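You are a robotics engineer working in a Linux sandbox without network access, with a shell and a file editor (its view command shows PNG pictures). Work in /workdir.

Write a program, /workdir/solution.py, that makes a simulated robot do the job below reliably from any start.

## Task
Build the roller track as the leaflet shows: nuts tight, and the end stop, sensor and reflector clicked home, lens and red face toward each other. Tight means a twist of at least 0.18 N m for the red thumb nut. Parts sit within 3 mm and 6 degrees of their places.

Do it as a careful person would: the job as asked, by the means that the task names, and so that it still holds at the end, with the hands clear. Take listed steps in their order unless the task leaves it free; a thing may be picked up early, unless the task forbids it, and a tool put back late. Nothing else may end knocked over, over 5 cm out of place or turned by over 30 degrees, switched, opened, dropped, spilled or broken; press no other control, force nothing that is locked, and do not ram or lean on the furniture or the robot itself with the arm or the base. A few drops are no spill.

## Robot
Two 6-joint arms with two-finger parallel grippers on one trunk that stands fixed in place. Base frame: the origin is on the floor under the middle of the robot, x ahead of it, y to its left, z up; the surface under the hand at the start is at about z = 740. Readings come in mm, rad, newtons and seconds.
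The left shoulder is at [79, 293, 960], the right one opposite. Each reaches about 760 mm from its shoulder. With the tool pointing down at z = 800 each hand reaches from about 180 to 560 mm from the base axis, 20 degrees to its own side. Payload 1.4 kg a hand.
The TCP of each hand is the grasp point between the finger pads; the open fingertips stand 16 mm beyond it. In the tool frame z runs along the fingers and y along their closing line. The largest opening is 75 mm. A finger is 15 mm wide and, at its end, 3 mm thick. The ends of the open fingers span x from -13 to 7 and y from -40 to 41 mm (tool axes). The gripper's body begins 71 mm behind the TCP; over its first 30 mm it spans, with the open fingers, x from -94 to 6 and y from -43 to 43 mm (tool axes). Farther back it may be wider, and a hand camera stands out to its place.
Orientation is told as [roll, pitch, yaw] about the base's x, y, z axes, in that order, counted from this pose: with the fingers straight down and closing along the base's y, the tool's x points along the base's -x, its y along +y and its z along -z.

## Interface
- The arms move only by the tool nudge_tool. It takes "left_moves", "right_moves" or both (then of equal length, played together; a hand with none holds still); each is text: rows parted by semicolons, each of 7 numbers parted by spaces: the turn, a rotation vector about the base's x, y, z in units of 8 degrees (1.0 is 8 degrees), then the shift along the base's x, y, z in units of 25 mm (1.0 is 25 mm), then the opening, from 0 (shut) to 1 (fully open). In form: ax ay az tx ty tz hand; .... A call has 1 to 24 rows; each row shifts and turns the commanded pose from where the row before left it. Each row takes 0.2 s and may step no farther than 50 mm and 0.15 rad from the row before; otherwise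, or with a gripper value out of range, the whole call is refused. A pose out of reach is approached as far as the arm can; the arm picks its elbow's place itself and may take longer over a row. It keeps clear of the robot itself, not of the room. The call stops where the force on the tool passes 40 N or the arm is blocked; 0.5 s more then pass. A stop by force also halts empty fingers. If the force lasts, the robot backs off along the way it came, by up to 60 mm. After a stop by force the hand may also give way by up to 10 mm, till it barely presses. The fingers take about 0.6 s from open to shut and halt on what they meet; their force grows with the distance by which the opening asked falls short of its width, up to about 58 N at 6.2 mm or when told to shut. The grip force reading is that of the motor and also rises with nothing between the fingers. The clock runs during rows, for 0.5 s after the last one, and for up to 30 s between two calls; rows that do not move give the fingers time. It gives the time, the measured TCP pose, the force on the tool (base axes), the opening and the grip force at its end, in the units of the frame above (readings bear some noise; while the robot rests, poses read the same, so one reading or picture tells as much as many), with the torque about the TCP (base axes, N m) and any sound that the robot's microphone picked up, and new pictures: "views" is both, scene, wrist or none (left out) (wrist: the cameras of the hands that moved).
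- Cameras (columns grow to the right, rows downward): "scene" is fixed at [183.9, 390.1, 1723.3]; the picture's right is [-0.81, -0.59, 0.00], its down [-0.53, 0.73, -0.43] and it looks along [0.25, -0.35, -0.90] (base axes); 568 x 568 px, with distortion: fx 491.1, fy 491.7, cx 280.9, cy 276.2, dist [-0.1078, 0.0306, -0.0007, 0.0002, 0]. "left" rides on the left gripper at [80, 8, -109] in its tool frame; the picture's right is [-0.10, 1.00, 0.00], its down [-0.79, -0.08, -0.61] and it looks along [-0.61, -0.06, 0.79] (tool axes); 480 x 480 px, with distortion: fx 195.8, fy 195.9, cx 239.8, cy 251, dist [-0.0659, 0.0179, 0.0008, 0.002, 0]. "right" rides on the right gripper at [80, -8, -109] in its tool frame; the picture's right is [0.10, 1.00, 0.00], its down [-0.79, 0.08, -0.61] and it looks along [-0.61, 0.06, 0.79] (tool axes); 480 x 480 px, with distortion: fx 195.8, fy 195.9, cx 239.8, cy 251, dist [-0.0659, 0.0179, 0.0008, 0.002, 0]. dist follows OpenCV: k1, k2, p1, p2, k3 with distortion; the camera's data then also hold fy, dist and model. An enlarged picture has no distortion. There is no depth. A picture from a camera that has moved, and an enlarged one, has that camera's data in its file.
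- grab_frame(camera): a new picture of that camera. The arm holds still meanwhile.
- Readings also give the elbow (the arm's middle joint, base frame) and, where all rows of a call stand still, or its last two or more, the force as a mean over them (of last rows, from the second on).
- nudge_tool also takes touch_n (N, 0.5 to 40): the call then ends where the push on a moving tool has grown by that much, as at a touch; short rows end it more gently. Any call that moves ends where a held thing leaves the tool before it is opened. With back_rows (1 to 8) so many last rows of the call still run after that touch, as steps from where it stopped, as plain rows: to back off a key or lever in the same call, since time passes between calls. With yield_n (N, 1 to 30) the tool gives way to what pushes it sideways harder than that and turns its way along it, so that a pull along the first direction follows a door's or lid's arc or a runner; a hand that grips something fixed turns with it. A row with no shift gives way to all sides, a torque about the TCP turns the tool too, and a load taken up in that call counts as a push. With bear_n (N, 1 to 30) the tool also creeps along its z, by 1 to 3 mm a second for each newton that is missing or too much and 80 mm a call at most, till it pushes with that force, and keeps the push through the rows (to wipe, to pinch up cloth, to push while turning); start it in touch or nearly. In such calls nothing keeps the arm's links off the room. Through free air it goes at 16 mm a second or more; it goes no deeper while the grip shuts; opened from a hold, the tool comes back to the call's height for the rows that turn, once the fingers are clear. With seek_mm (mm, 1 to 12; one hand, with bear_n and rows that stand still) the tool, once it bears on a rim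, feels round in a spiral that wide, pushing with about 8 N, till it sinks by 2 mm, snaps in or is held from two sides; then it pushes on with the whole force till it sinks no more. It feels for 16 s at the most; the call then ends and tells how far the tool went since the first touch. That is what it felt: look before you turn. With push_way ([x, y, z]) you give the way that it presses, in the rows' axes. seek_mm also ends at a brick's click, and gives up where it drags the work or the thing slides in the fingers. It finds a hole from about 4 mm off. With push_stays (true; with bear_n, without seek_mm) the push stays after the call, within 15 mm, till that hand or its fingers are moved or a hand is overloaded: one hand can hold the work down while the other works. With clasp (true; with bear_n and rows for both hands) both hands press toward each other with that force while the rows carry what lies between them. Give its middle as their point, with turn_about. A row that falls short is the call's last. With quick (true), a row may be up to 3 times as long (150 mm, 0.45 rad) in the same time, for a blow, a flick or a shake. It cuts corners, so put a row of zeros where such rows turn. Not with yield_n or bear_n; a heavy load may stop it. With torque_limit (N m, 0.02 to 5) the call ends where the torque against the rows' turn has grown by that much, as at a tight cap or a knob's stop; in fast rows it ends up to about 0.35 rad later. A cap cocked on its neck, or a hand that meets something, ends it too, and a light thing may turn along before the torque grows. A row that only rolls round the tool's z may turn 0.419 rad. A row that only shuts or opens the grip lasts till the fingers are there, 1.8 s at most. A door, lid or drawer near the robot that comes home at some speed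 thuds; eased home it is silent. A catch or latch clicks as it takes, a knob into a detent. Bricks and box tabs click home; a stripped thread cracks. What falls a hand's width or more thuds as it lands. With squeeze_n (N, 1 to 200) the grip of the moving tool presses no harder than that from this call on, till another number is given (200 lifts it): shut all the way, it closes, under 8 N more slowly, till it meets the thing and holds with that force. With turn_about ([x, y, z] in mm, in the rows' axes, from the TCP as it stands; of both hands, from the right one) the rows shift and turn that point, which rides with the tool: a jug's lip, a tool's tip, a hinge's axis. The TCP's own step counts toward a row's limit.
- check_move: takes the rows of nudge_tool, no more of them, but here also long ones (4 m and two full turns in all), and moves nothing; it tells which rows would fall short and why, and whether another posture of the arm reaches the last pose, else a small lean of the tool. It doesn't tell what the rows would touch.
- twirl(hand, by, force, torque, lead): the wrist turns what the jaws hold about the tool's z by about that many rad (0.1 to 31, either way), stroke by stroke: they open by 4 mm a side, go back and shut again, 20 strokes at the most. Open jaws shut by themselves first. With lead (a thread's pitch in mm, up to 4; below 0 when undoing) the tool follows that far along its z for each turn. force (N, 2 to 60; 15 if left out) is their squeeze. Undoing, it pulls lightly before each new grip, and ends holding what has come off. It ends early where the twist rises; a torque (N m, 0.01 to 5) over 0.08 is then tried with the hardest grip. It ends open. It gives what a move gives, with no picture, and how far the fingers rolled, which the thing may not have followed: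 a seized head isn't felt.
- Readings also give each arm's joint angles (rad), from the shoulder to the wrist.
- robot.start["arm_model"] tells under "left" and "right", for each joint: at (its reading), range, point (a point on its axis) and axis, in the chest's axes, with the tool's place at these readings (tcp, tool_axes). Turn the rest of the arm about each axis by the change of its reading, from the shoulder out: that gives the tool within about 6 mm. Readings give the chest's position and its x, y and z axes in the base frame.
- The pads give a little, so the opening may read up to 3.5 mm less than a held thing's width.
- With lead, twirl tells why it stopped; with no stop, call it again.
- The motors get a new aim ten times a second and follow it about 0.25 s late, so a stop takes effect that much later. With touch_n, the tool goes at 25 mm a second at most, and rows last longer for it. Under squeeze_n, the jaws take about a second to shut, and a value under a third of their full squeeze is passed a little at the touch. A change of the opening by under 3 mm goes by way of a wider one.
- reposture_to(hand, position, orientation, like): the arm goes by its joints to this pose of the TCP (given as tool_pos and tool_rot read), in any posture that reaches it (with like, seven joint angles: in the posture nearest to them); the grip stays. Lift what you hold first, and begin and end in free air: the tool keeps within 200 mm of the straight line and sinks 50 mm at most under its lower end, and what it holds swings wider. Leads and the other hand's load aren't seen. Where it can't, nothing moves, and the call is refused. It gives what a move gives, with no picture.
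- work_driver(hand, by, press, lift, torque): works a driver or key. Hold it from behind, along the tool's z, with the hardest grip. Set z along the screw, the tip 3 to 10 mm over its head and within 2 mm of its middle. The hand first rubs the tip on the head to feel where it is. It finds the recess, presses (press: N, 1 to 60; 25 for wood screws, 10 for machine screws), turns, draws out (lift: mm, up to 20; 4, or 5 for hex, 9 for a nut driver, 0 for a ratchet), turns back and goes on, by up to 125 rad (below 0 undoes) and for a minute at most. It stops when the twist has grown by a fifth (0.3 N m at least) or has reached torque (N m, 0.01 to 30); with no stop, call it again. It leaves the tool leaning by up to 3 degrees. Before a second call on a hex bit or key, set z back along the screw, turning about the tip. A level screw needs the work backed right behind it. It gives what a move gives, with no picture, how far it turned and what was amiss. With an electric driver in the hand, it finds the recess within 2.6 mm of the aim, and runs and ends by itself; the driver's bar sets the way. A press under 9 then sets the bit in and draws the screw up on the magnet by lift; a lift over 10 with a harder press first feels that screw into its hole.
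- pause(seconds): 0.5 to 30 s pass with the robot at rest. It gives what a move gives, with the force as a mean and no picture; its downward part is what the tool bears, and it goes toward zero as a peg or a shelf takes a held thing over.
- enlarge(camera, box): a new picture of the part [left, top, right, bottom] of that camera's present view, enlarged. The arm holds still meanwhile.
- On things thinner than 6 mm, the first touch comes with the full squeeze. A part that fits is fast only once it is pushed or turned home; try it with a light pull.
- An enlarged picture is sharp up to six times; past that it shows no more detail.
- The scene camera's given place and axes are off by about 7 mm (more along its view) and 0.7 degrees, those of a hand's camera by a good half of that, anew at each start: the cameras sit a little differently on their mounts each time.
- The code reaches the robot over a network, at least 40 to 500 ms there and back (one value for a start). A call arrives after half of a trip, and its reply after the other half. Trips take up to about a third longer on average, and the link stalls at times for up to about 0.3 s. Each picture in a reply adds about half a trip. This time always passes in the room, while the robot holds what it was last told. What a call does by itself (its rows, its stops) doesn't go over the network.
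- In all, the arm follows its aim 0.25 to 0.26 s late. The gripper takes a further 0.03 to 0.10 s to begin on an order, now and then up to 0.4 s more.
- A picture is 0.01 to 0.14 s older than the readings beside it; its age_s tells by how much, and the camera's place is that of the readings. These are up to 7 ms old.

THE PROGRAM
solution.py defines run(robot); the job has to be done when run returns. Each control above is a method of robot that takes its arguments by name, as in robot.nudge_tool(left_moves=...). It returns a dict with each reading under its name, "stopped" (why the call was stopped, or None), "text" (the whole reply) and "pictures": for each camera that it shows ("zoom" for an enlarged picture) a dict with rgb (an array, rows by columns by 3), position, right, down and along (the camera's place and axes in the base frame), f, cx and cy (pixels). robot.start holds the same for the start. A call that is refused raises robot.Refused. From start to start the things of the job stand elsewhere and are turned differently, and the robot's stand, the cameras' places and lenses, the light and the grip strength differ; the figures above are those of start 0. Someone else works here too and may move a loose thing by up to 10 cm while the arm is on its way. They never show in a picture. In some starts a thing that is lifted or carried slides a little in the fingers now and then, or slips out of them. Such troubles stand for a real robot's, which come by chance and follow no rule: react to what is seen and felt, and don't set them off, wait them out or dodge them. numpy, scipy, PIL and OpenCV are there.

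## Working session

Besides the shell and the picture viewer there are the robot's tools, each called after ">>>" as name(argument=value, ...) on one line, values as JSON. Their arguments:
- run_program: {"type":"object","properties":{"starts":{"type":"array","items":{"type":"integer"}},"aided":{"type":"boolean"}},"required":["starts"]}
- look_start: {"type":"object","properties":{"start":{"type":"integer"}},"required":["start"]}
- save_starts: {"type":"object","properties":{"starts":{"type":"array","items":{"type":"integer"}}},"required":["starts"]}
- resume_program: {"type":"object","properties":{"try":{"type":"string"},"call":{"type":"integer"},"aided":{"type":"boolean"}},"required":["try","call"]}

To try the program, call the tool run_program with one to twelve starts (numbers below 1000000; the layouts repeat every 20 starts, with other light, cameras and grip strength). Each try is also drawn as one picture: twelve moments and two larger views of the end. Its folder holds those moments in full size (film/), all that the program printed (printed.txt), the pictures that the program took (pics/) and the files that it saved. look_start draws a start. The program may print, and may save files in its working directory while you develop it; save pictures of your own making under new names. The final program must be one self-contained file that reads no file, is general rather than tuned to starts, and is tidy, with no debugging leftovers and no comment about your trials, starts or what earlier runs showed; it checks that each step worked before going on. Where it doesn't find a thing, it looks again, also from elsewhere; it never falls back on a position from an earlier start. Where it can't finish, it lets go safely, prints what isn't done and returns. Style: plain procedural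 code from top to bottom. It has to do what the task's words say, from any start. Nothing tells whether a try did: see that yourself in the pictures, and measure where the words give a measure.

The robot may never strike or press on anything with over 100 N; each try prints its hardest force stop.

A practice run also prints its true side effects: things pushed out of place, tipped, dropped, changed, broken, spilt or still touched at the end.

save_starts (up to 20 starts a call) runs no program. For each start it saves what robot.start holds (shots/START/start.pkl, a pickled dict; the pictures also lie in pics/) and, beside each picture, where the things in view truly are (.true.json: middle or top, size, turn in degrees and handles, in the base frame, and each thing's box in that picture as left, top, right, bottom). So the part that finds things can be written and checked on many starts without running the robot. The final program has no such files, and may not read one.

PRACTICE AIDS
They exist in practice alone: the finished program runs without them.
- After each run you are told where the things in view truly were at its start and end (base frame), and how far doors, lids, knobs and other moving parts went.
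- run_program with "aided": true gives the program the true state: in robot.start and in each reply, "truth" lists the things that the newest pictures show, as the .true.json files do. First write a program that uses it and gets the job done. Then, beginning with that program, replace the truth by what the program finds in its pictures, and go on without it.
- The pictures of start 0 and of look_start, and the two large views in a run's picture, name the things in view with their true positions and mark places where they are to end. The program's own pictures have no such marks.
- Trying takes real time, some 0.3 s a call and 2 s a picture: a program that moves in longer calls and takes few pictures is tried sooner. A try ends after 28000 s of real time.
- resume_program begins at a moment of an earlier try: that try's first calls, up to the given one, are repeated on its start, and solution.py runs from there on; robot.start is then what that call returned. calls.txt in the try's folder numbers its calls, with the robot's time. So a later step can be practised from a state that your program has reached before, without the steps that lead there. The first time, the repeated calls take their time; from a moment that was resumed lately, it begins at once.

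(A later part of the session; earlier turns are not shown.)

```bash
cd /workdir && wc -l src/*.py && ls runs | tail -30
```

```text
    82 src/a_head.py
    47 src/b_kin.py
   223 src/c_models.py
   265 src/d_vision.py
   288 src/e_belief.py
   295 src/f_motion.py
   211 src/g_survey.py
   235 src/h_plan.py
   236 src/i_handle.py
   143 src/j_bring.py
   247 src/k_steps.py
    79 src/z_dev.py
  2351 total
030_start3
031_start20
031_start21
031_start22
031_start23
031_start30
031_start31
031_start36
031_start38
032_start44
032_start45
032_start46
032_start48
032_start49
032_start52
032_start53
032_start54
032_start55
032_start56
032_start57
032_start59
033_start7
034_start0
034_start1
034_start12
034_start13
034_start15
034_start17
034_start8
034_start9
```

```bash
cd /workdir && cat src/a_head.py src/b_kin.py src/c_models.py
```

```text
"""Builds the roller track that the leaflet shows, with two soft arms and their hand cameras.

Lengths are in mm and poses are 4 x 4 matrices in the base frame.  Parts are measured by fitting
edge models to pictures; every fit also refines a model of the arms' errors.
"""
import re
from functools import lru_cache
from itertools import product

import cv2
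import numpy as np
from scipy.linalg import eigh
from scipy.spatial import ConvexHull, distance_matrix
from scipy.spatial.transform import Rotation

TABLE = 740.0
HANDS = ('left', 'right')
SIDE = {'left': 1, 'right': -1}
UP = np.array([0.0, 0.0, 1.0])


# ---------------------------------------------------------------- geometry

def shift(x=0.0, y=0.0, z=0.0):
    T = np.eye(4)
    T[:3, 3] = x, y, z
    return T


def spin(axis, angle):
    T = np.eye(4)
    j, k = (axis + 1) % 3, (axis + 2) % 3
    T[j, j] = T[k, k] = np.cos(angle)
    T[k, j] = np.sin(angle)
    T[j, k] = -T[k, j]
    return T


def rot_x(degrees):
    return spin(0, np.radians(degrees))


def rot_y(degrees):
    return spin(1, np.radians(degrees))


def rot_z(degrees):
    return spin(2, np.radians(degrees))


def inverse(T):
    out = np.eye(4)
    out[:3, :3] = T[:3, :3].T
    out[:3, 3] = -T[:3, :3].T @ T[:3, 3]
    return out


def apply(T, points):
    return np.asarray(points, float) @ T[:3, :3].T + T[:3, 3]


def nudged(T, d):
    """T shifted by d[:3] and turned about its own origin by d[3:], both in the outer axes."""
    out = np.eye(4)
    out[:3, :3] = cv2.Rodrigues(np.array(d[3:6], float))[0] @ T[:3, :3]
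    out[:3, 3] = T[:3, 3] + d[:3]
    return out


def gap(A, B):
    """The d with nudged(B, d) == A."""
    return np.r_[A[:3, 3] - B[:3, 3], Rotation.from_matrix(A[:3, :3] @ B[:3, :3].T).as_rotvec()]


def unit(v):
    return v / np.maximum(np.linalg.norm(v, axis=-1, keepdims=True), 1e-9)


def yaw_of(T):
    return np.degrees(np.arctan2(T[1, 0], T[0, 0]))


# ---------------------------------------------------------------- arm kinematics

JOINT_LOW = np.array([-2.583, -1.536, 0.26, -1.536, 0.035, -2.059])
JOINT_HIGH = np.array([3.019, 2.059, 3.054, 1.536, 3.107, 2.059])
TOOL_DOWN = rot_y(180)


def chain(hand, q):
    """The tool's pose, and a point on each joint's axis with that axis."""
    s = -SIDE[hand]
    links = ((shift(60, 300 * SIDE[hand], 960), 2, s, 0), (shift(20, 0, 0), 1, 1, 0), (shift(0, 0, 264), 1, 1, 0),
             (shift(-60, 0, 245), 1, 1, 0), (shift(0, 0, 74), 0, s, np.pi / 2), (np.eye(4), 2, s, 0))
    T, points, axes = np.eye(4), [], []
    for (link, axis, sign, zero), angle in zip(links, q):
        T = T @ link @ spin(axis, sign * (angle - zero))
        points.append(T[:3, 3])
        axes.append(sign * T[:3, axis])
    return T @ shift(44, 0, 166.3), np.array(points), np.array(axes)


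def forward(hand, q):
    return chain(hand, q)[0]


def jacobian(hand, q):
    T, points, axes = chain(hand, q)
    return T, np.vstack([np.cross(axes, T[:3, 3] - points).T, axes.T])


def joints_for(hand, T):
    """Joint angles for a tool pose or a stack of them; the arm is stretched toward one out of reach."""
    s = -SIDE[hand]
    x, y, z, place = (T[..., :3, k] for k in range(4))
    wrist = place - 44 * x - 166.3 * z - (60, 300 * SIDE[hand], 960)
    heading = np.arctan2(wrist[..., 1], wrist[..., 0])
    cos, sin = np.cos(heading), np.sin(heading)
    pitch = np.arctan2(cos * z[..., 0] + sin * z[..., 1], -z[..., 2])
    yaw = np.arcsin(np.clip(cos * z[..., 1] - sin * z[..., 0], -1, 1))
    unrolled = -np.stack([np.cos(pitch) * cos, np.cos(pitch) * sin, np.sin(pitch)], -1)
    roll = np.arctan2(-(unrolled * y).sum(-1), (unrolled * x).sum(-1))
    out, up = np.hypot(wrist[..., 0], wrist[..., 1]) - 20 - 74 * np.sin(pitch), wrist[..., 2] + 74 * np.cos(pitch)
    fore, bent = np.hypot(60, 245), np.arctan2(60, 245)
    elbow = np.arccos(np.clip((out ** 2 + up ** 2 - 264 ** 2 - fore ** 2) / (2 * 264 * fore), -1, 1))
    shoulder = np.arctan2(out, up) - np.arctan2(fore * np.sin(elbow), 264 + fore * np.cos(elbow))
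    return np.stack([s * heading, shoulder, elbow + bent, np.pi - pitch - shoulder - elbow - bent, np.pi / 2 - s * yaw, s * roll], -1)


# ---------------------------------------------------------------- models of the things

MARK, GREEN, GREY, BLACK, BLUE, YELLOW, RED, ORANGE, WOOD, NOTHING, HAND = range(11)


def new_model():
    return {'solids': [], 'points': np.zeros((0, 3)), 'tangents': np.zeros((0, 3)), 'tubes': [], 'colours': set()}


def add_line(model, a, b, margin=0.7):
    a, b = np.array(a, float), np.array(b, float)
    length = np.linalg.norm(b - a)
    along = np.linspace(margin, length - margin, max(int(length - 2 * margin) + 1, 1))
    model['points'] = np.vstack([model['points'], a + along[:, None] * (b - a) / length])
    model['tangents'] = np.vstack([model['tangents'], np.tile((b - a) / length, (len(along), 1))])


def add_ring(model, centre, axis, radius):
    u = unit(np.cross(axis, [0.3, 0.5, 0.8]))
    v = np.cross(axis, u)
    angle = np.linspace(0, 2 * np.pi, int(max(24, 6 * radius)), endpoint=False)[:, None]
    model['points'] = np.vstack([model['points'], centre + radius * (np.cos(angle) * u + np.sin(angle) * v)])
    model['tangents'] = np.vstack([model['tangents'], np.cos(angle) * v - np.sin(angle) * u])


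def add_hull(model, corners, colour, side_colour=None):
    corners = np.array(corners, float)
    planes = np.unique(np.round(ConvexHull(corners).equations, 5), axis=0)
    colours = np.where(np.abs(planes[:, 2]) < 0.5, side_colour or colour, colour)
    centre = corners.mean(0)
    model['colours'].add(colour)
    model['solids'].append({'planes': planes, 'colours': colours, 'centre': centre, 'corners': corners,
                            'reach': np.linalg.norm(corners - centre, axis=1).max()})


def add_box(model, xs, ys, zs, colour, edges='all', side_colour=None):
    add_hull(model, [(x, y, z) for x in xs for y in ys for z in zs], colour, side_colour)
    ring = [(xs[0], ys[0]), (xs[1], ys[0]), (xs[1], ys[1]), (xs[0], ys[1])]
    for a, b in zip(ring, ring[1:] + ring[:1]):
        if edges:
            add_line(model, (*a, zs[1]), (*b, zs[1]))
        if edges == 'all':
            add_line(model, (*a, zs[0]), (*b, zs[0]))
            add_line(model, (*a, zs[0]), (*a, zs[1]))


def add_tube(model, a, b, radius, colour, rings=(0, 1), sides=True):
    a, b = np.array(a, float), np.array(b, float)
    axis, half = unit(b - a), np.linalg.norm(b - a) / 2
    model['colours'].add(colour)
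    model['solids'].append({'axis': axis, 'half': half, 'radius': radius, 'colour': colour, 'centre': (a + b) / 2,
                            'reach': np.hypot(half, radius)})
    for end in rings:
        add_ring(model, (a, b)[end], axis, radius)
    if sides:
        model['tubes'].append((a, b, radius))


def both(half, middle=0.0):
    return middle - half, middle + half


def add_hole(model, x, z, radius):
    add_tube(model, (x, 0, z - 1), (x, 0, z + 0.05), radius, MARK, rings=(1,), sides=False)


# In the plate's frame x runs toward the end stop and y away from the label; z starts at the table.
PLATE_TOP, STUD_TOP, SOCKET_TOP = 12.0, 70.0, 24.5
RAIL_HEIGHT, STRIP_HEIGHT, NUT_HEIGHT, NECK = 34.0, 12.0, 15.0, 51.0
STUD_X, STUD_Y = 125.0, 62.0
NOTCHES = 32.0 * np.arange(-3, 4)
CRADLE_NOTCHES = 36.0 * np.arange(-3, 4)
SOCKET_X, SOCKET_Y, SLOT_X = 64.0, 94.0, 156.0


def plate_model():
    model = new_model()
    add_box(model, both(169.6), both(107.5), (0, PLATE_TOP), GREY, edges='top', side_colour=GREEN)
    add_box(model, (-110.2, 9.8), (-100.7, -82.8), (PLATE_TOP, PLATE_TOP + 0.1), MARK, edges='top')
    add_box(model, both(8.75, SLOT_X), both(29.55), (PLATE_TOP, SOCKET_TOP), BLACK)
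    for side in (-1, 1):
        add_box(model, both(10.7, SOCKET_X), both(10.7, side * SOCKET_Y), (PLATE_TOP, SOCKET_TOP), BLACK)
        for x in both(STUD_X):
            add_tube(model, (x, side * STUD_Y, PLATE_TOP), (x, side * STUD_Y, STUD_TOP - 0.7), 2.8, GREY)
    return model


def rail_model():
    model, top = new_model(), RAIL_HEIGHT
    add_box(model, both(140), both(8), (0, 25), BLUE, edges=None)
    ends = [[(-140, 0), (-140, top)]]
    for x in NOTCHES:
        ends += [[(x - 5, top), (x - 3.1, top - 2.3), (x - 3.1, 25)], [(x + 3.1, 25), (x + 3.1, top - 2.3), (x + 5, top)]]
    ends.append([(140, top), (140, 0)])
    for start, end in zip(ends[::2], ends[1::2]):
        add_hull(model, [(x, y, z) for x, z in start + end for y in both(8)], BLUE)
    profile = sum(ends, [])
    for (x, z), (next_x, next_z) in zip(profile, profile[1:] + profile[:1]):
        add_line(model, (x, -8, z), (x, 8, z))
        for y in both(8):
            add_line(model, (x, y, z), (next_x, y, next_z))
    for x in both(STUD_X):
        add_hole(model, x, top, 3.6)
    return model


def strip_model():
    model = new_model()
    add_box(model, both(140), both(8), (0, STRIP_HEIGHT), YELLOW)
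    for x in both(STUD_X):
        add_hole(model, x, STRIP_HEIGHT, 3.7)
    return model


def roller_model(colour):
    model = new_model()
    add_tube(model, (-51.7, 0, 0), (51.7, 0, 0), 9, colour, sides=colour != GREY)    # steel mirrors what is beside it
    for side in (-1, 1):
        add_tube(model, (side * 51.7, 0, 0), (side * 67, 0, 0), 2.5, GREY, rings=(1,))
    return model


def nut_model():
    model = new_model()
    add_tube(model, (0, 0, 0), (0, 0, 5.2), 7, RED, rings=(0,))
    add_tube(model, (0, 0, 5.2), (0, 0, NUT_HEIGHT), 13, RED)
    add_hole(model, 0, NUT_HEIGHT, 3.2)
    return model


def stop_model():
    model = new_model()
    add_box(model, both(25), both(4), (0, 60), BLACK)
    return model


def sensor_model():
    """The lens looks along +x, and so points the black triangle on top."""
    model = new_model()
    add_box(model, both(5.5), both(5.5), (0, NECK), BLACK)
    add_box(model, both(11.2), both(9.5), (NECK, 77.5), YELLOW)
    add_tube(model, (11.2, 0, 64), (14.2, 0, 64), 5.5, MARK, rings=(1,), sides=False)
    add_hull(model, [(x, y, z) for x, y in ((8, 0), (-6.5, -6.2), (-6.5, 6.2)) for z in (77, 77.6)], BLACK)
    return model


def reflector_model():
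    """The red face looks along +x."""
    model = new_model()
    add_box(model, both(5.5), both(5.5), (0, NECK), BLACK)
    add_box(model, (-4.7, 5.3), both(11.4), (NECK, 80), BLACK)
    add_box(model, (5.3, 6), both(10.4), (52, 79.3), RED)
    return model


def cradle_model():
    model = new_model()
    add_box(model, both(128), both(62), (0, 4), WOOD, edges=None)
    cuts = np.r_[-128, np.add.outer(CRADLE_NOTCHES, both(3.6)).ravel(), 128]
    for ys in ((-62, -56), (56, 62)):
        add_box(model, both(128), ys, (4, 17.5), WOOD, edges=None)
        for xs in zip(cuts[::2], cuts[1::2]):
            add_box(model, xs, ys, (17.5, 23.3), WOOD, edges='top')
    return model


def holder_model():
    model = new_model()
    add_box(model, both(95), both(35), (0, 6), WOOD, edges='top', side_colour=GREEN)
    for xs, ys in ((both(9, 65), both(30)), (both(11, -5), both(11)), (both(11, -70), both(11))):
        add_box(model, xs, ys, (6, 14.4), WOOD, edges='top')
    return model


def table_model(outline):
    model = new_model()
    add_hull(model, [(x, y, z) for x, y in outline for z in (-30, 0)], GREEN)
    return model


@lru_cache(maxsize=32)
def finger_model(opening):
    """The true outline of both fingers, in the tool's frame."""
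    model = new_model()
    cuts = ((16, 5.7, -5.3, 0, 2.73), (0, 6.4, -19, 0, 5.03), (-12.6, 7.1, -28.9, 0.5, 6.77), (-45, 7.1, -54.4, 1.5, 20.2))
    for side in (-1, 1):
        rings = [[(x, side * (opening / 2 + y), z) for x, y in ((front, inner), (front, outer), (back, inner), (back, inner + 2))]
                 for z, front, back, inner, outer in cuts]
        for low, high in zip(rings, rings[1:]):
            add_hull(model, low + high, BLACK)
            for a, b in zip(low[:3], high):
                add_line(model, a, b, 0.27)
        for b in rings[0][1:3]:
            add_line(model, rings[0][0], b, 0.27)
    return model


@lru_cache(maxsize=32)
def gripper_model(opening):
    """All of the hand that can run into things."""
    model = new_model()
    model.update(solids=list(finger_model(opening)['solids']), points=finger_model(opening)['points'])
    for side in (-1, 1):
        add_box(model, (-72, 7), sorted((side * opening / 2, side * (opening / 2 + 20))), (-71, -45), BLACK)
    add_box(model, (-94, 7), both(46), (-101, -71), BLACK)
    add_box(model, (-80, 70), both(30), (-190, -101), BLACK)
    add_box(model, both(15, 80), both(22), both(15, -109), BLACK)
    return model


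@lru_cache(maxsize=32)
def hand_model(opening):
    """A generous outline of the hand, which tells what it hides."""
    model = new_model()
    for side in (-1, 1):
        corners = ((8, -1.5, 18.5), (8, 5, 18.5), (-8, -1.5, 18.5), (-8, 5, 18.5), (9, -1.5, -71), (9, 27, -50),
                   (9, 27, -71), (-80, -1.5, -71), (-80, 12, -71))
        add_hull(model, [(x, side * (opening / 2 + y), z) for x, y, z in corners], HAND)
    add_box(model, (-96, 10), both(56), (-105, -60), HAND, edges=None)
    add_tube(model, (-44, 0, -105), (-44, 0, -200), 36, HAND, rings=(), sides=False)
    return model
```

```bash
cd /workdir && cat src/d_vision.py
```

```text
# ---------------------------------------------------------------- pictures

SWELL = 0.3    # by so many pixels blur may make a thing look fatter or thinner


def ramp(x, low, high):
    return np.clip((x - low) / (high - low), 0, 1)


def log_colours(rgb):
    """Greenness, warmth and brightness of each pixel."""
    r, g, b = np.moveaxis(np.log(rgb.astype(np.float32) + 5), -1, 0)
    return g - (r + b) / 2, r - b, (r + g + b) / 3


def colour_cast(picture):
    """The camera's cast, told by the green table that fills much of the picture."""
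    green, warm, light = log_colours(cv2.blur(picture['rgb'], (5, 5)))
    table = (green > 0.125) & (green < 0.45) & (np.abs(warm) < 0.5) & (light > 3.9)
    for _ in range(3):
        middle = np.median(green[table]), np.median(warm[table])
        table = (np.abs(green - middle[0]) < 0.06) & (np.abs(warm - middle[1]) < 0.1) & (light > 3.9)
    return middle[0] - 0.195, middle[1] + 0.09


def make_view(picture, cast):
    """A picture with its lens data and a soft map for each colour of the kit."""
    rgb = picture['rgb'].astype(np.float32)
    green, warm, light = log_colours(cv2.GaussianBlur(rgb, (0, 0), 0.8))
    green, warm = green - cast[0], warm - cast[1]
    maps = np.zeros((HAND + 1,) + green.shape, np.float32)
    maps[GREEN] = ramp(green, 0.06, 0.15) * ramp(warm, -0.75, -0.4) * ramp(warm, 0.6, 0.3)
    table = (maps[GREEN] > 0.9) & (light > 3.8)
    light = light - (np.percentile(light[table], 70) if table.sum() > 3000 else 4.6)
    dull = ramp(np.abs(warm), 0.6, 0.35) * ramp(green, -0.25, -0.15)
    maps[BLACK] = ramp(light, -0.45, -0.9) * dull * ramp(green, 0.22, 0.12)
    maps[GREEN] *= 1 - maps[BLACK]
    maps[BLUE] = ramp(warm, -0.35, -0.9)
    strong = ramp(warm, 0.45, 1.0)
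    hue = green / np.maximum(warm, 0.3)
    maps[YELLOW] = strong * ramp(hue, 0.14, 0.26)
    maps[RED] = ramp(warm, 0.3, 0.8) * ramp(hue, -0.08, -0.22)
    maps[ORANGE] = strong * ramp(hue, 0.26, 0.14) * ramp(hue, -0.22, -0.08) * ramp(warm, 0.7, 1.1)
    maps[WOOD] = ramp(warm, 0.12, 0.25) * ramp(warm, 1.0, 0.7) * ramp(np.abs(green - 0.03), 0.16, 0.08)
    maps[GREY] = ramp(np.abs(green), 0.15, 0.06) * ramp(np.abs(warm), 0.35, 0.2) * ramp(light, -0.9, -0.45)
    return {'rgb': rgb, 'maps': maps, 'light': light, 'f': np.array([picture['f'], picture.get('fy', picture['f'])]),
            'centre': np.array([picture['cx'], picture['cy']]), 'dist': np.array(picture.get('dist', np.zeros(5)), float),
            'size': np.array(green.shape[::-1])}


def distort(xy, dist):
    k1, k2, p1, p2, k3 = dist
    x, y = xy[..., 0], xy[..., 1]
    r2 = x * x + y * y
    gain = 1 + r2 * (k1 + r2 * (k2 + r2 * k3))
    return np.stack([x * gain + 2 * p1 * x * y + p2 * (r2 + 2 * x * x), y * gain + p1 * (r2 + 2 * y * y) + 2 * p2 * x * y], -1)


def project(view, points):
    """Pixels of points that are given in the camera's frame."""
    xy = np.clip(points[..., :2] / np.maximum(points[..., 2:], 1e-3), -3, 3)
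    return distort(xy, view['dist']) * view['f'] + view['centre']


def rays(view, pixels):
    seen = (np.asarray(pixels, float) - view['centre']) / view['f']
    xy = seen.copy()
    for _ in range(12 if view['dist'].any() else 0):
        xy = xy + 0.9 * (seen - distort(xy, view['dist']))
    return unit(np.concatenate([xy, np.ones(xy.shape[:-1] + (1,))], -1))


def inside(view, pixels, margin=3):
    return np.all((pixels > margin) & (pixels < view['size'] - 1 - margin), axis=-1)


def lookup(image, pixels):
    pixels = pixels.astype(np.float32)
    return cv2.remap(image, pixels[..., 0], pixels[..., 1], cv2.INTER_LINEAR, borderMode=cv2.BORDER_REPLICATE)


def cast_rays(directions, bodies):
    """What rays from the camera hit first: distance, colour, surface normal and body number.

    bodies are pairs of a model and its pose in the camera's frame."""
    count = len(directions)
    depth, colour = np.full(count, 1e6), np.full(count, NOTHING)
    normal, owner = np.zeros((count, 3)), np.full(count, -1)
    for number, (model, T) in enumerate(bodies):
        origin, local = inverse(T)[:3, 3], directions @ T[:3, :3]
        for solid in model['solids']:
            to_centre = solid['centre'] - origin
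            along = local @ to_centre
            near = np.nonzero((to_centre @ to_centre - along ** 2 < solid['reach'] ** 2) & (along > -solid['reach']))[0]
            if not len(near):
                continue
            d = local[near]
            if 'planes' in solid:
                n, offset = solid['planes'][:, :3], solid['planes'][:, 3]
                slope = d @ n.T
                t = -(n @ origin + offset) / np.where(np.abs(slope) < 1e-9, 1e-9, slope)
                entries = np.where(slope < 0, t, -1e9)
                face = entries.argmax(1)
                enter, leave = entries.max(1), np.where(slope >= 0, t, 1e9).min(1)
                faces, shades = n[face], solid['colours'][face]
            else:
                axis = solid['axis']
                slope, height = d @ axis, to_centre @ axis
                slope = np.where(np.abs(slope) < 1e-9, 1e-9, slope)
                flat, centre = d - slope[:, None] * axis, to_centre - height * axis
                a, b = np.maximum((flat ** 2).sum(1), 1e-12), flat @ centre
                root = b * b - a * (centre @ centre - solid['radius'] ** 2)
                width = np.sqrt(np.maximum(root, 0)) / a
                cap, wall = height / slope - solid['half'] / np.abs(slope), b / a - width
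                enter = np.maximum(cap, wall)
                leave = np.where(root > 0, np.minimum(height / slope + solid['half'] / np.abs(slope), b / a + width), -1)
                faces = np.where((cap > wall)[:, None], -np.sign(slope)[:, None] * axis, unit(flat * wall[:, None] - centre))
                shades = np.full(len(d), solid['colour'])
            hit = (enter < leave) & (enter > 0) & (enter < depth[near])
            rows = near[hit]
            depth[rows], colour[rows], owner[rows] = enter[hit], shades[hit], number
            normal[rows] = faces[hit] @ T[:3, :3].T
    return depth, colour, normal, owner


def edge_samples(view, model, T, others, spacing):
    """Points on those edges of the model that the camera sees, with the colour on either side and the side that is outside."""
    points, tangents = [model['points']], [model['tangents']]
    eye = inverse(T)[:3, 3]
    for a, b, radius in model['tubes']:
        axis, length = unit(b - a), np.linalg.norm(b - a)
        out = eye - a - ((eye - a) @ axis) * axis
        lean = radius / max(np.linalg.norm(out), radius)
        along = np.arange(0.7, length - 0.5)[:, None]
        for sign in (1, -1):
            points.append(a + along * axis + radius * (lean * unit(out) + sign * np.sqrt(1 - lean ** 2) * np.cross(axis, unit(out))))
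            tangents.append(np.tile(axis, (len(along), 1)))
    points, tangents = np.vstack(points), np.vstack(tangents)
    seen = apply(T, points)
    pixels = project(view, seen)
    step = project(view, apply(T, points + 0.1 * tangents)) - pixels
    length = np.where((seen[:, 2] > 10) & inside(view, pixels, 5), 10 * np.linalg.norm(step, axis=1), 0)
    keep = np.nonzero(np.diff(np.floor(np.cumsum(np.minimum(length, spacing)) / spacing), prepend=0) > 0)[0]
    points, tangents, seen, pixels = points[keep], tangents[keep], seen[keep], pixels[keep]
    across = unit(step[keep])[:, ::-1] * [-1, 1]
    probes = pixels + np.array([-2.5, -0.3, 0.3, 2.5])[:, None, None] * across
    depth, colour, normal, owner = cast_rays(rays(view, probes).reshape(-1, 3), [(model, T)] + others)
    depth, colour, owner = (a.reshape(4, -1) for a in (depth, colour, owner))
    normal = normal.reshape(4, -1, 3)
    distance = np.linalg.norm(seen, axis=1)
    slack = 1.5 + 4 * distance / view['f'][0]
    clear = (depth[1:3].min(0) > distance - slack) & (depth[1:3].max(0) > distance - 0.5 * slack) & (owner[1:3] == 0).any(0)
    clear &= (colour[0] == colour[1]) & (colour[2] == colour[3]) & (colour != HAND).all(0)
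    flat = ((normal[0] * normal[1]).sum(1) > 0.5) & ((normal[2] * normal[3]).sum(1) > 0.5)
    crease = flat & (((normal[1] * normal[2]).sum(1) < 0.8) | (np.abs(depth[1] - depth[2]) > 2 * slack))
    good = clear & ((colour[1] != colour[2]) | (crease & (colour[1] != GREEN) & (colour[1] != BLACK)))
    colour = np.where(np.isin(colour[1:3], (MARK, NOTHING)).any(0), MARK, colour[1:3])
    outside = (owner[1] == 0).astype(float) - (owner[2] == 0)
    return points[good], tangents[good], colour[0][good], colour[1][good], outside[good]


def colour_steps(view, places, before, after):
    """How much each place has of the colour before an edge rather than the colour after it."""
    value = np.zeros(places.shape[:2], np.float32)
    for colours, sign in ((before, 1), (after, -1)):
        for colour in np.unique(colours):
            rows = colours == colour
            value[rows] += sign * lookup(view['maps'][colour], places[rows])
    return value


def find_edges(view, pixels, across, before, after, reach):
    """For each sample the offset (pixels) to the matching edge of the picture, and a weight."""
    span = int(reach) + 5
    offsets = np.arange(-span, span + 0.1, 0.5)
    places = pixels[:, None] + offsets[None, :, None] * across[:, None]
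    sideways = 1.2 * across[:, None, ::-1] * [1, -1]
    profile = sum(lookup(view['rgb'], places + k * sideways) for k in (-1, 0, 1)) / 3
    value = colour_steps(view, places, before, after)
    step = sum(np.roll(value, k, 1) - np.roll(value, -k, 1) for k in (2, 4, 6)) / 3
    contrast = np.linalg.norm(np.roll(profile, -3, 1) - np.roll(profile, 3, 1), axis=2)
    same = before == after
    step = np.minimum(step, 1.2) * ramp(contrast, 3, 15) + 0.15 * ramp(contrast, 0, 150) * (step > 0.3)
    step[same] = 0.6 * contrast[same] / (contrast[same] + 12) if reach <= 3 else 0
    step = np.where(np.abs(offsets) <= reach, step * (1 - 0.35 * (offsets / reach) ** 2), 0)
    best, rows = step.argmax(1), np.arange(len(pixels))
    strength = step[rows, best]
    for _ in range(2):
        window = np.clip(best[:, None] + np.arange(-5, 6), 0, len(offsets) - 1)
        local = profile[rows[:, None], window] ** 2.6    # blur is even in linear light
        slope = (np.diff(local, axis=1) * unit(local[:, -1] - local[:, 0])[:, None]).sum(2)
        slope = np.maximum(slope - 0.3 * slope.max(1, keepdims=True), 0) + 1e-6
        found = offsets[best] + (slope * np.arange(-2.25, 2.3, 0.5)).sum(1) / slope.sum(1)
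        best = np.clip(np.round((found + span) * 2).astype(int), 0, len(offsets) - 1)
    return found, ramp(strength, 0.2, 0.6) * np.where(same, 0.5, 1) * inside(view, pixels + found[:, None] * across)


def edge_rows(view, T, points, tangents):
    """Pixels and normals of edge samples, and how a nudge of the body moves each along its normal."""
    seen = apply(T, points)
    pixels = project(view, seen)
    slopes = np.stack([project(view, seen + 0.01 * axis) - pixels for axis in np.eye(3)], -1) / 0.01
    across = unit(np.einsum('nij,nj->ni', slopes, tangents @ T[:3, :3].T))[:, ::-1] * [-1, 1]
    linear = np.einsum('ni,nij->nj', across, slopes)
    return pixels, across, np.hstack([linear, np.cross(seen - T[:3, 3], linear)])


def best_slide(view, pixels, across, before, after, reach):
    """The shift in the picture that best lays the model's outline on the colours."""
    rows = np.nonzero(before != after)[0]
    rows = rows[::max(1, len(rows) // 150)]
    stride = max(1.5, reach / 16)
    grid = np.mgrid[-16:17, -16:17].reshape(2, -1).T * stride
    grid = grid[np.linalg.norm(grid, axis=1) <= reach]
    score = 0
    for sign in (-1, 1):
        places = (pixels[rows] + sign * (1.5 + stride) * across[rows])[:, None] + grid
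        score = score - sign * (colour_steps(view, places, before[rows], after[rows]) * inside(view, places, 0)).mean(0)
    return grid[np.argmax(score * (1 - 0.3 * (grid ** 2).sum(1) / reach ** 2))]


def fit_model(view, model, guess, spread, others):
    """Fits a model's pose in the camera's frame, from a guess with the covariance spread.

    Gives the pose, the information that the picture alone holds about it, the middle and the number of the
    samples on the outline, the share of them that was found, and that share for the worst way of moving."""
    T, prior = guess, np.linalg.inv(spread)
    spacing = np.clip(len(model['points']) * view['f'][0] / np.linalg.norm(T[:3, 3]) / 150, 2.5, 4)
    failed = {'pose': guess, 'information': np.zeros((6, 6)), 'middle': guess[:3, 3], 'count': 0, 'share': 0.0, 'support': 0.0}
    points, tangents, before, after, outside = edge_samples(view, model, T, others, spacing)
    if (before != after).sum() < 8:
        return failed
    pixels, across, J = edge_rows(view, T, points, tangents)
    doubt = 2.5 * np.sqrt(np.mean(np.einsum('ni,ij,nj->n', J, spread, J)))
    if doubt > 5:
        slide = best_slide(view, pixels, across, before, after, min(1.3 * doubt, 130))
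        weight = 20 / len(J) / max(1.5, doubt / 12) ** 2
        T = nudged(T, np.linalg.solve(weight * J.T @ J + prior, weight * J.T @ (across @ slide)))
    for reach in [r for r in (24, 16, 11, 8) if r < 0.6 * doubt] + [6, 4, 3, 2.5, 2]:
        if reach not in (4, 2.5):
            points, tangents, before, after, outside = edge_samples(view, model, T, others, spacing)
        if (before != after).sum() < 8:
            return failed
        pixels, across, J = edge_rows(view, T, points, tangents)
        found, weight = find_edges(view, pixels, across, before, after, reach)
        noise = max(0.35, reach / 6)
        base = weight * min(spacing / 8, 60 / max(weight.sum(), 1)) / noise ** 2
        miss = found
        for width in (3, 2, 1.5, 1, 1):
            w = base / (1 + (miss / (1.5 * noise * width)) ** 2) ** 2
            swell = w * outside / (w @ outside ** 2 + 1 / SWELL ** 2)
            weighed = J * w[:, None] - np.outer(swell, (w * outside) @ J)
            H = weighed.T @ J
            d = np.linalg.solve(H + prior, weighed.T @ found + prior @ gap(guess, T))
            miss = found - J @ d - outside * (swell @ (found - J @ d))
        T = nudged(T, d)
    outline = before != after
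    matched = (weight > 0.3) & (np.abs(miss) < 1.2)
    told = outline | (before == MARK)
    floor = 3 * np.diag(np.repeat((J ** 2).mean(0).reshape(2, 3).sum(1), 3))
    support = eigh(J[told & matched].T @ J[told & matched] + floor, J[told].T @ J[told] + floor, eigvals_only=True)[0]
    return {'pose': T, 'information': H, 'middle': apply(T, points).mean(0), 'count': int(outline.sum()),
            'share': matched[outline].mean(), 'support': support}
```

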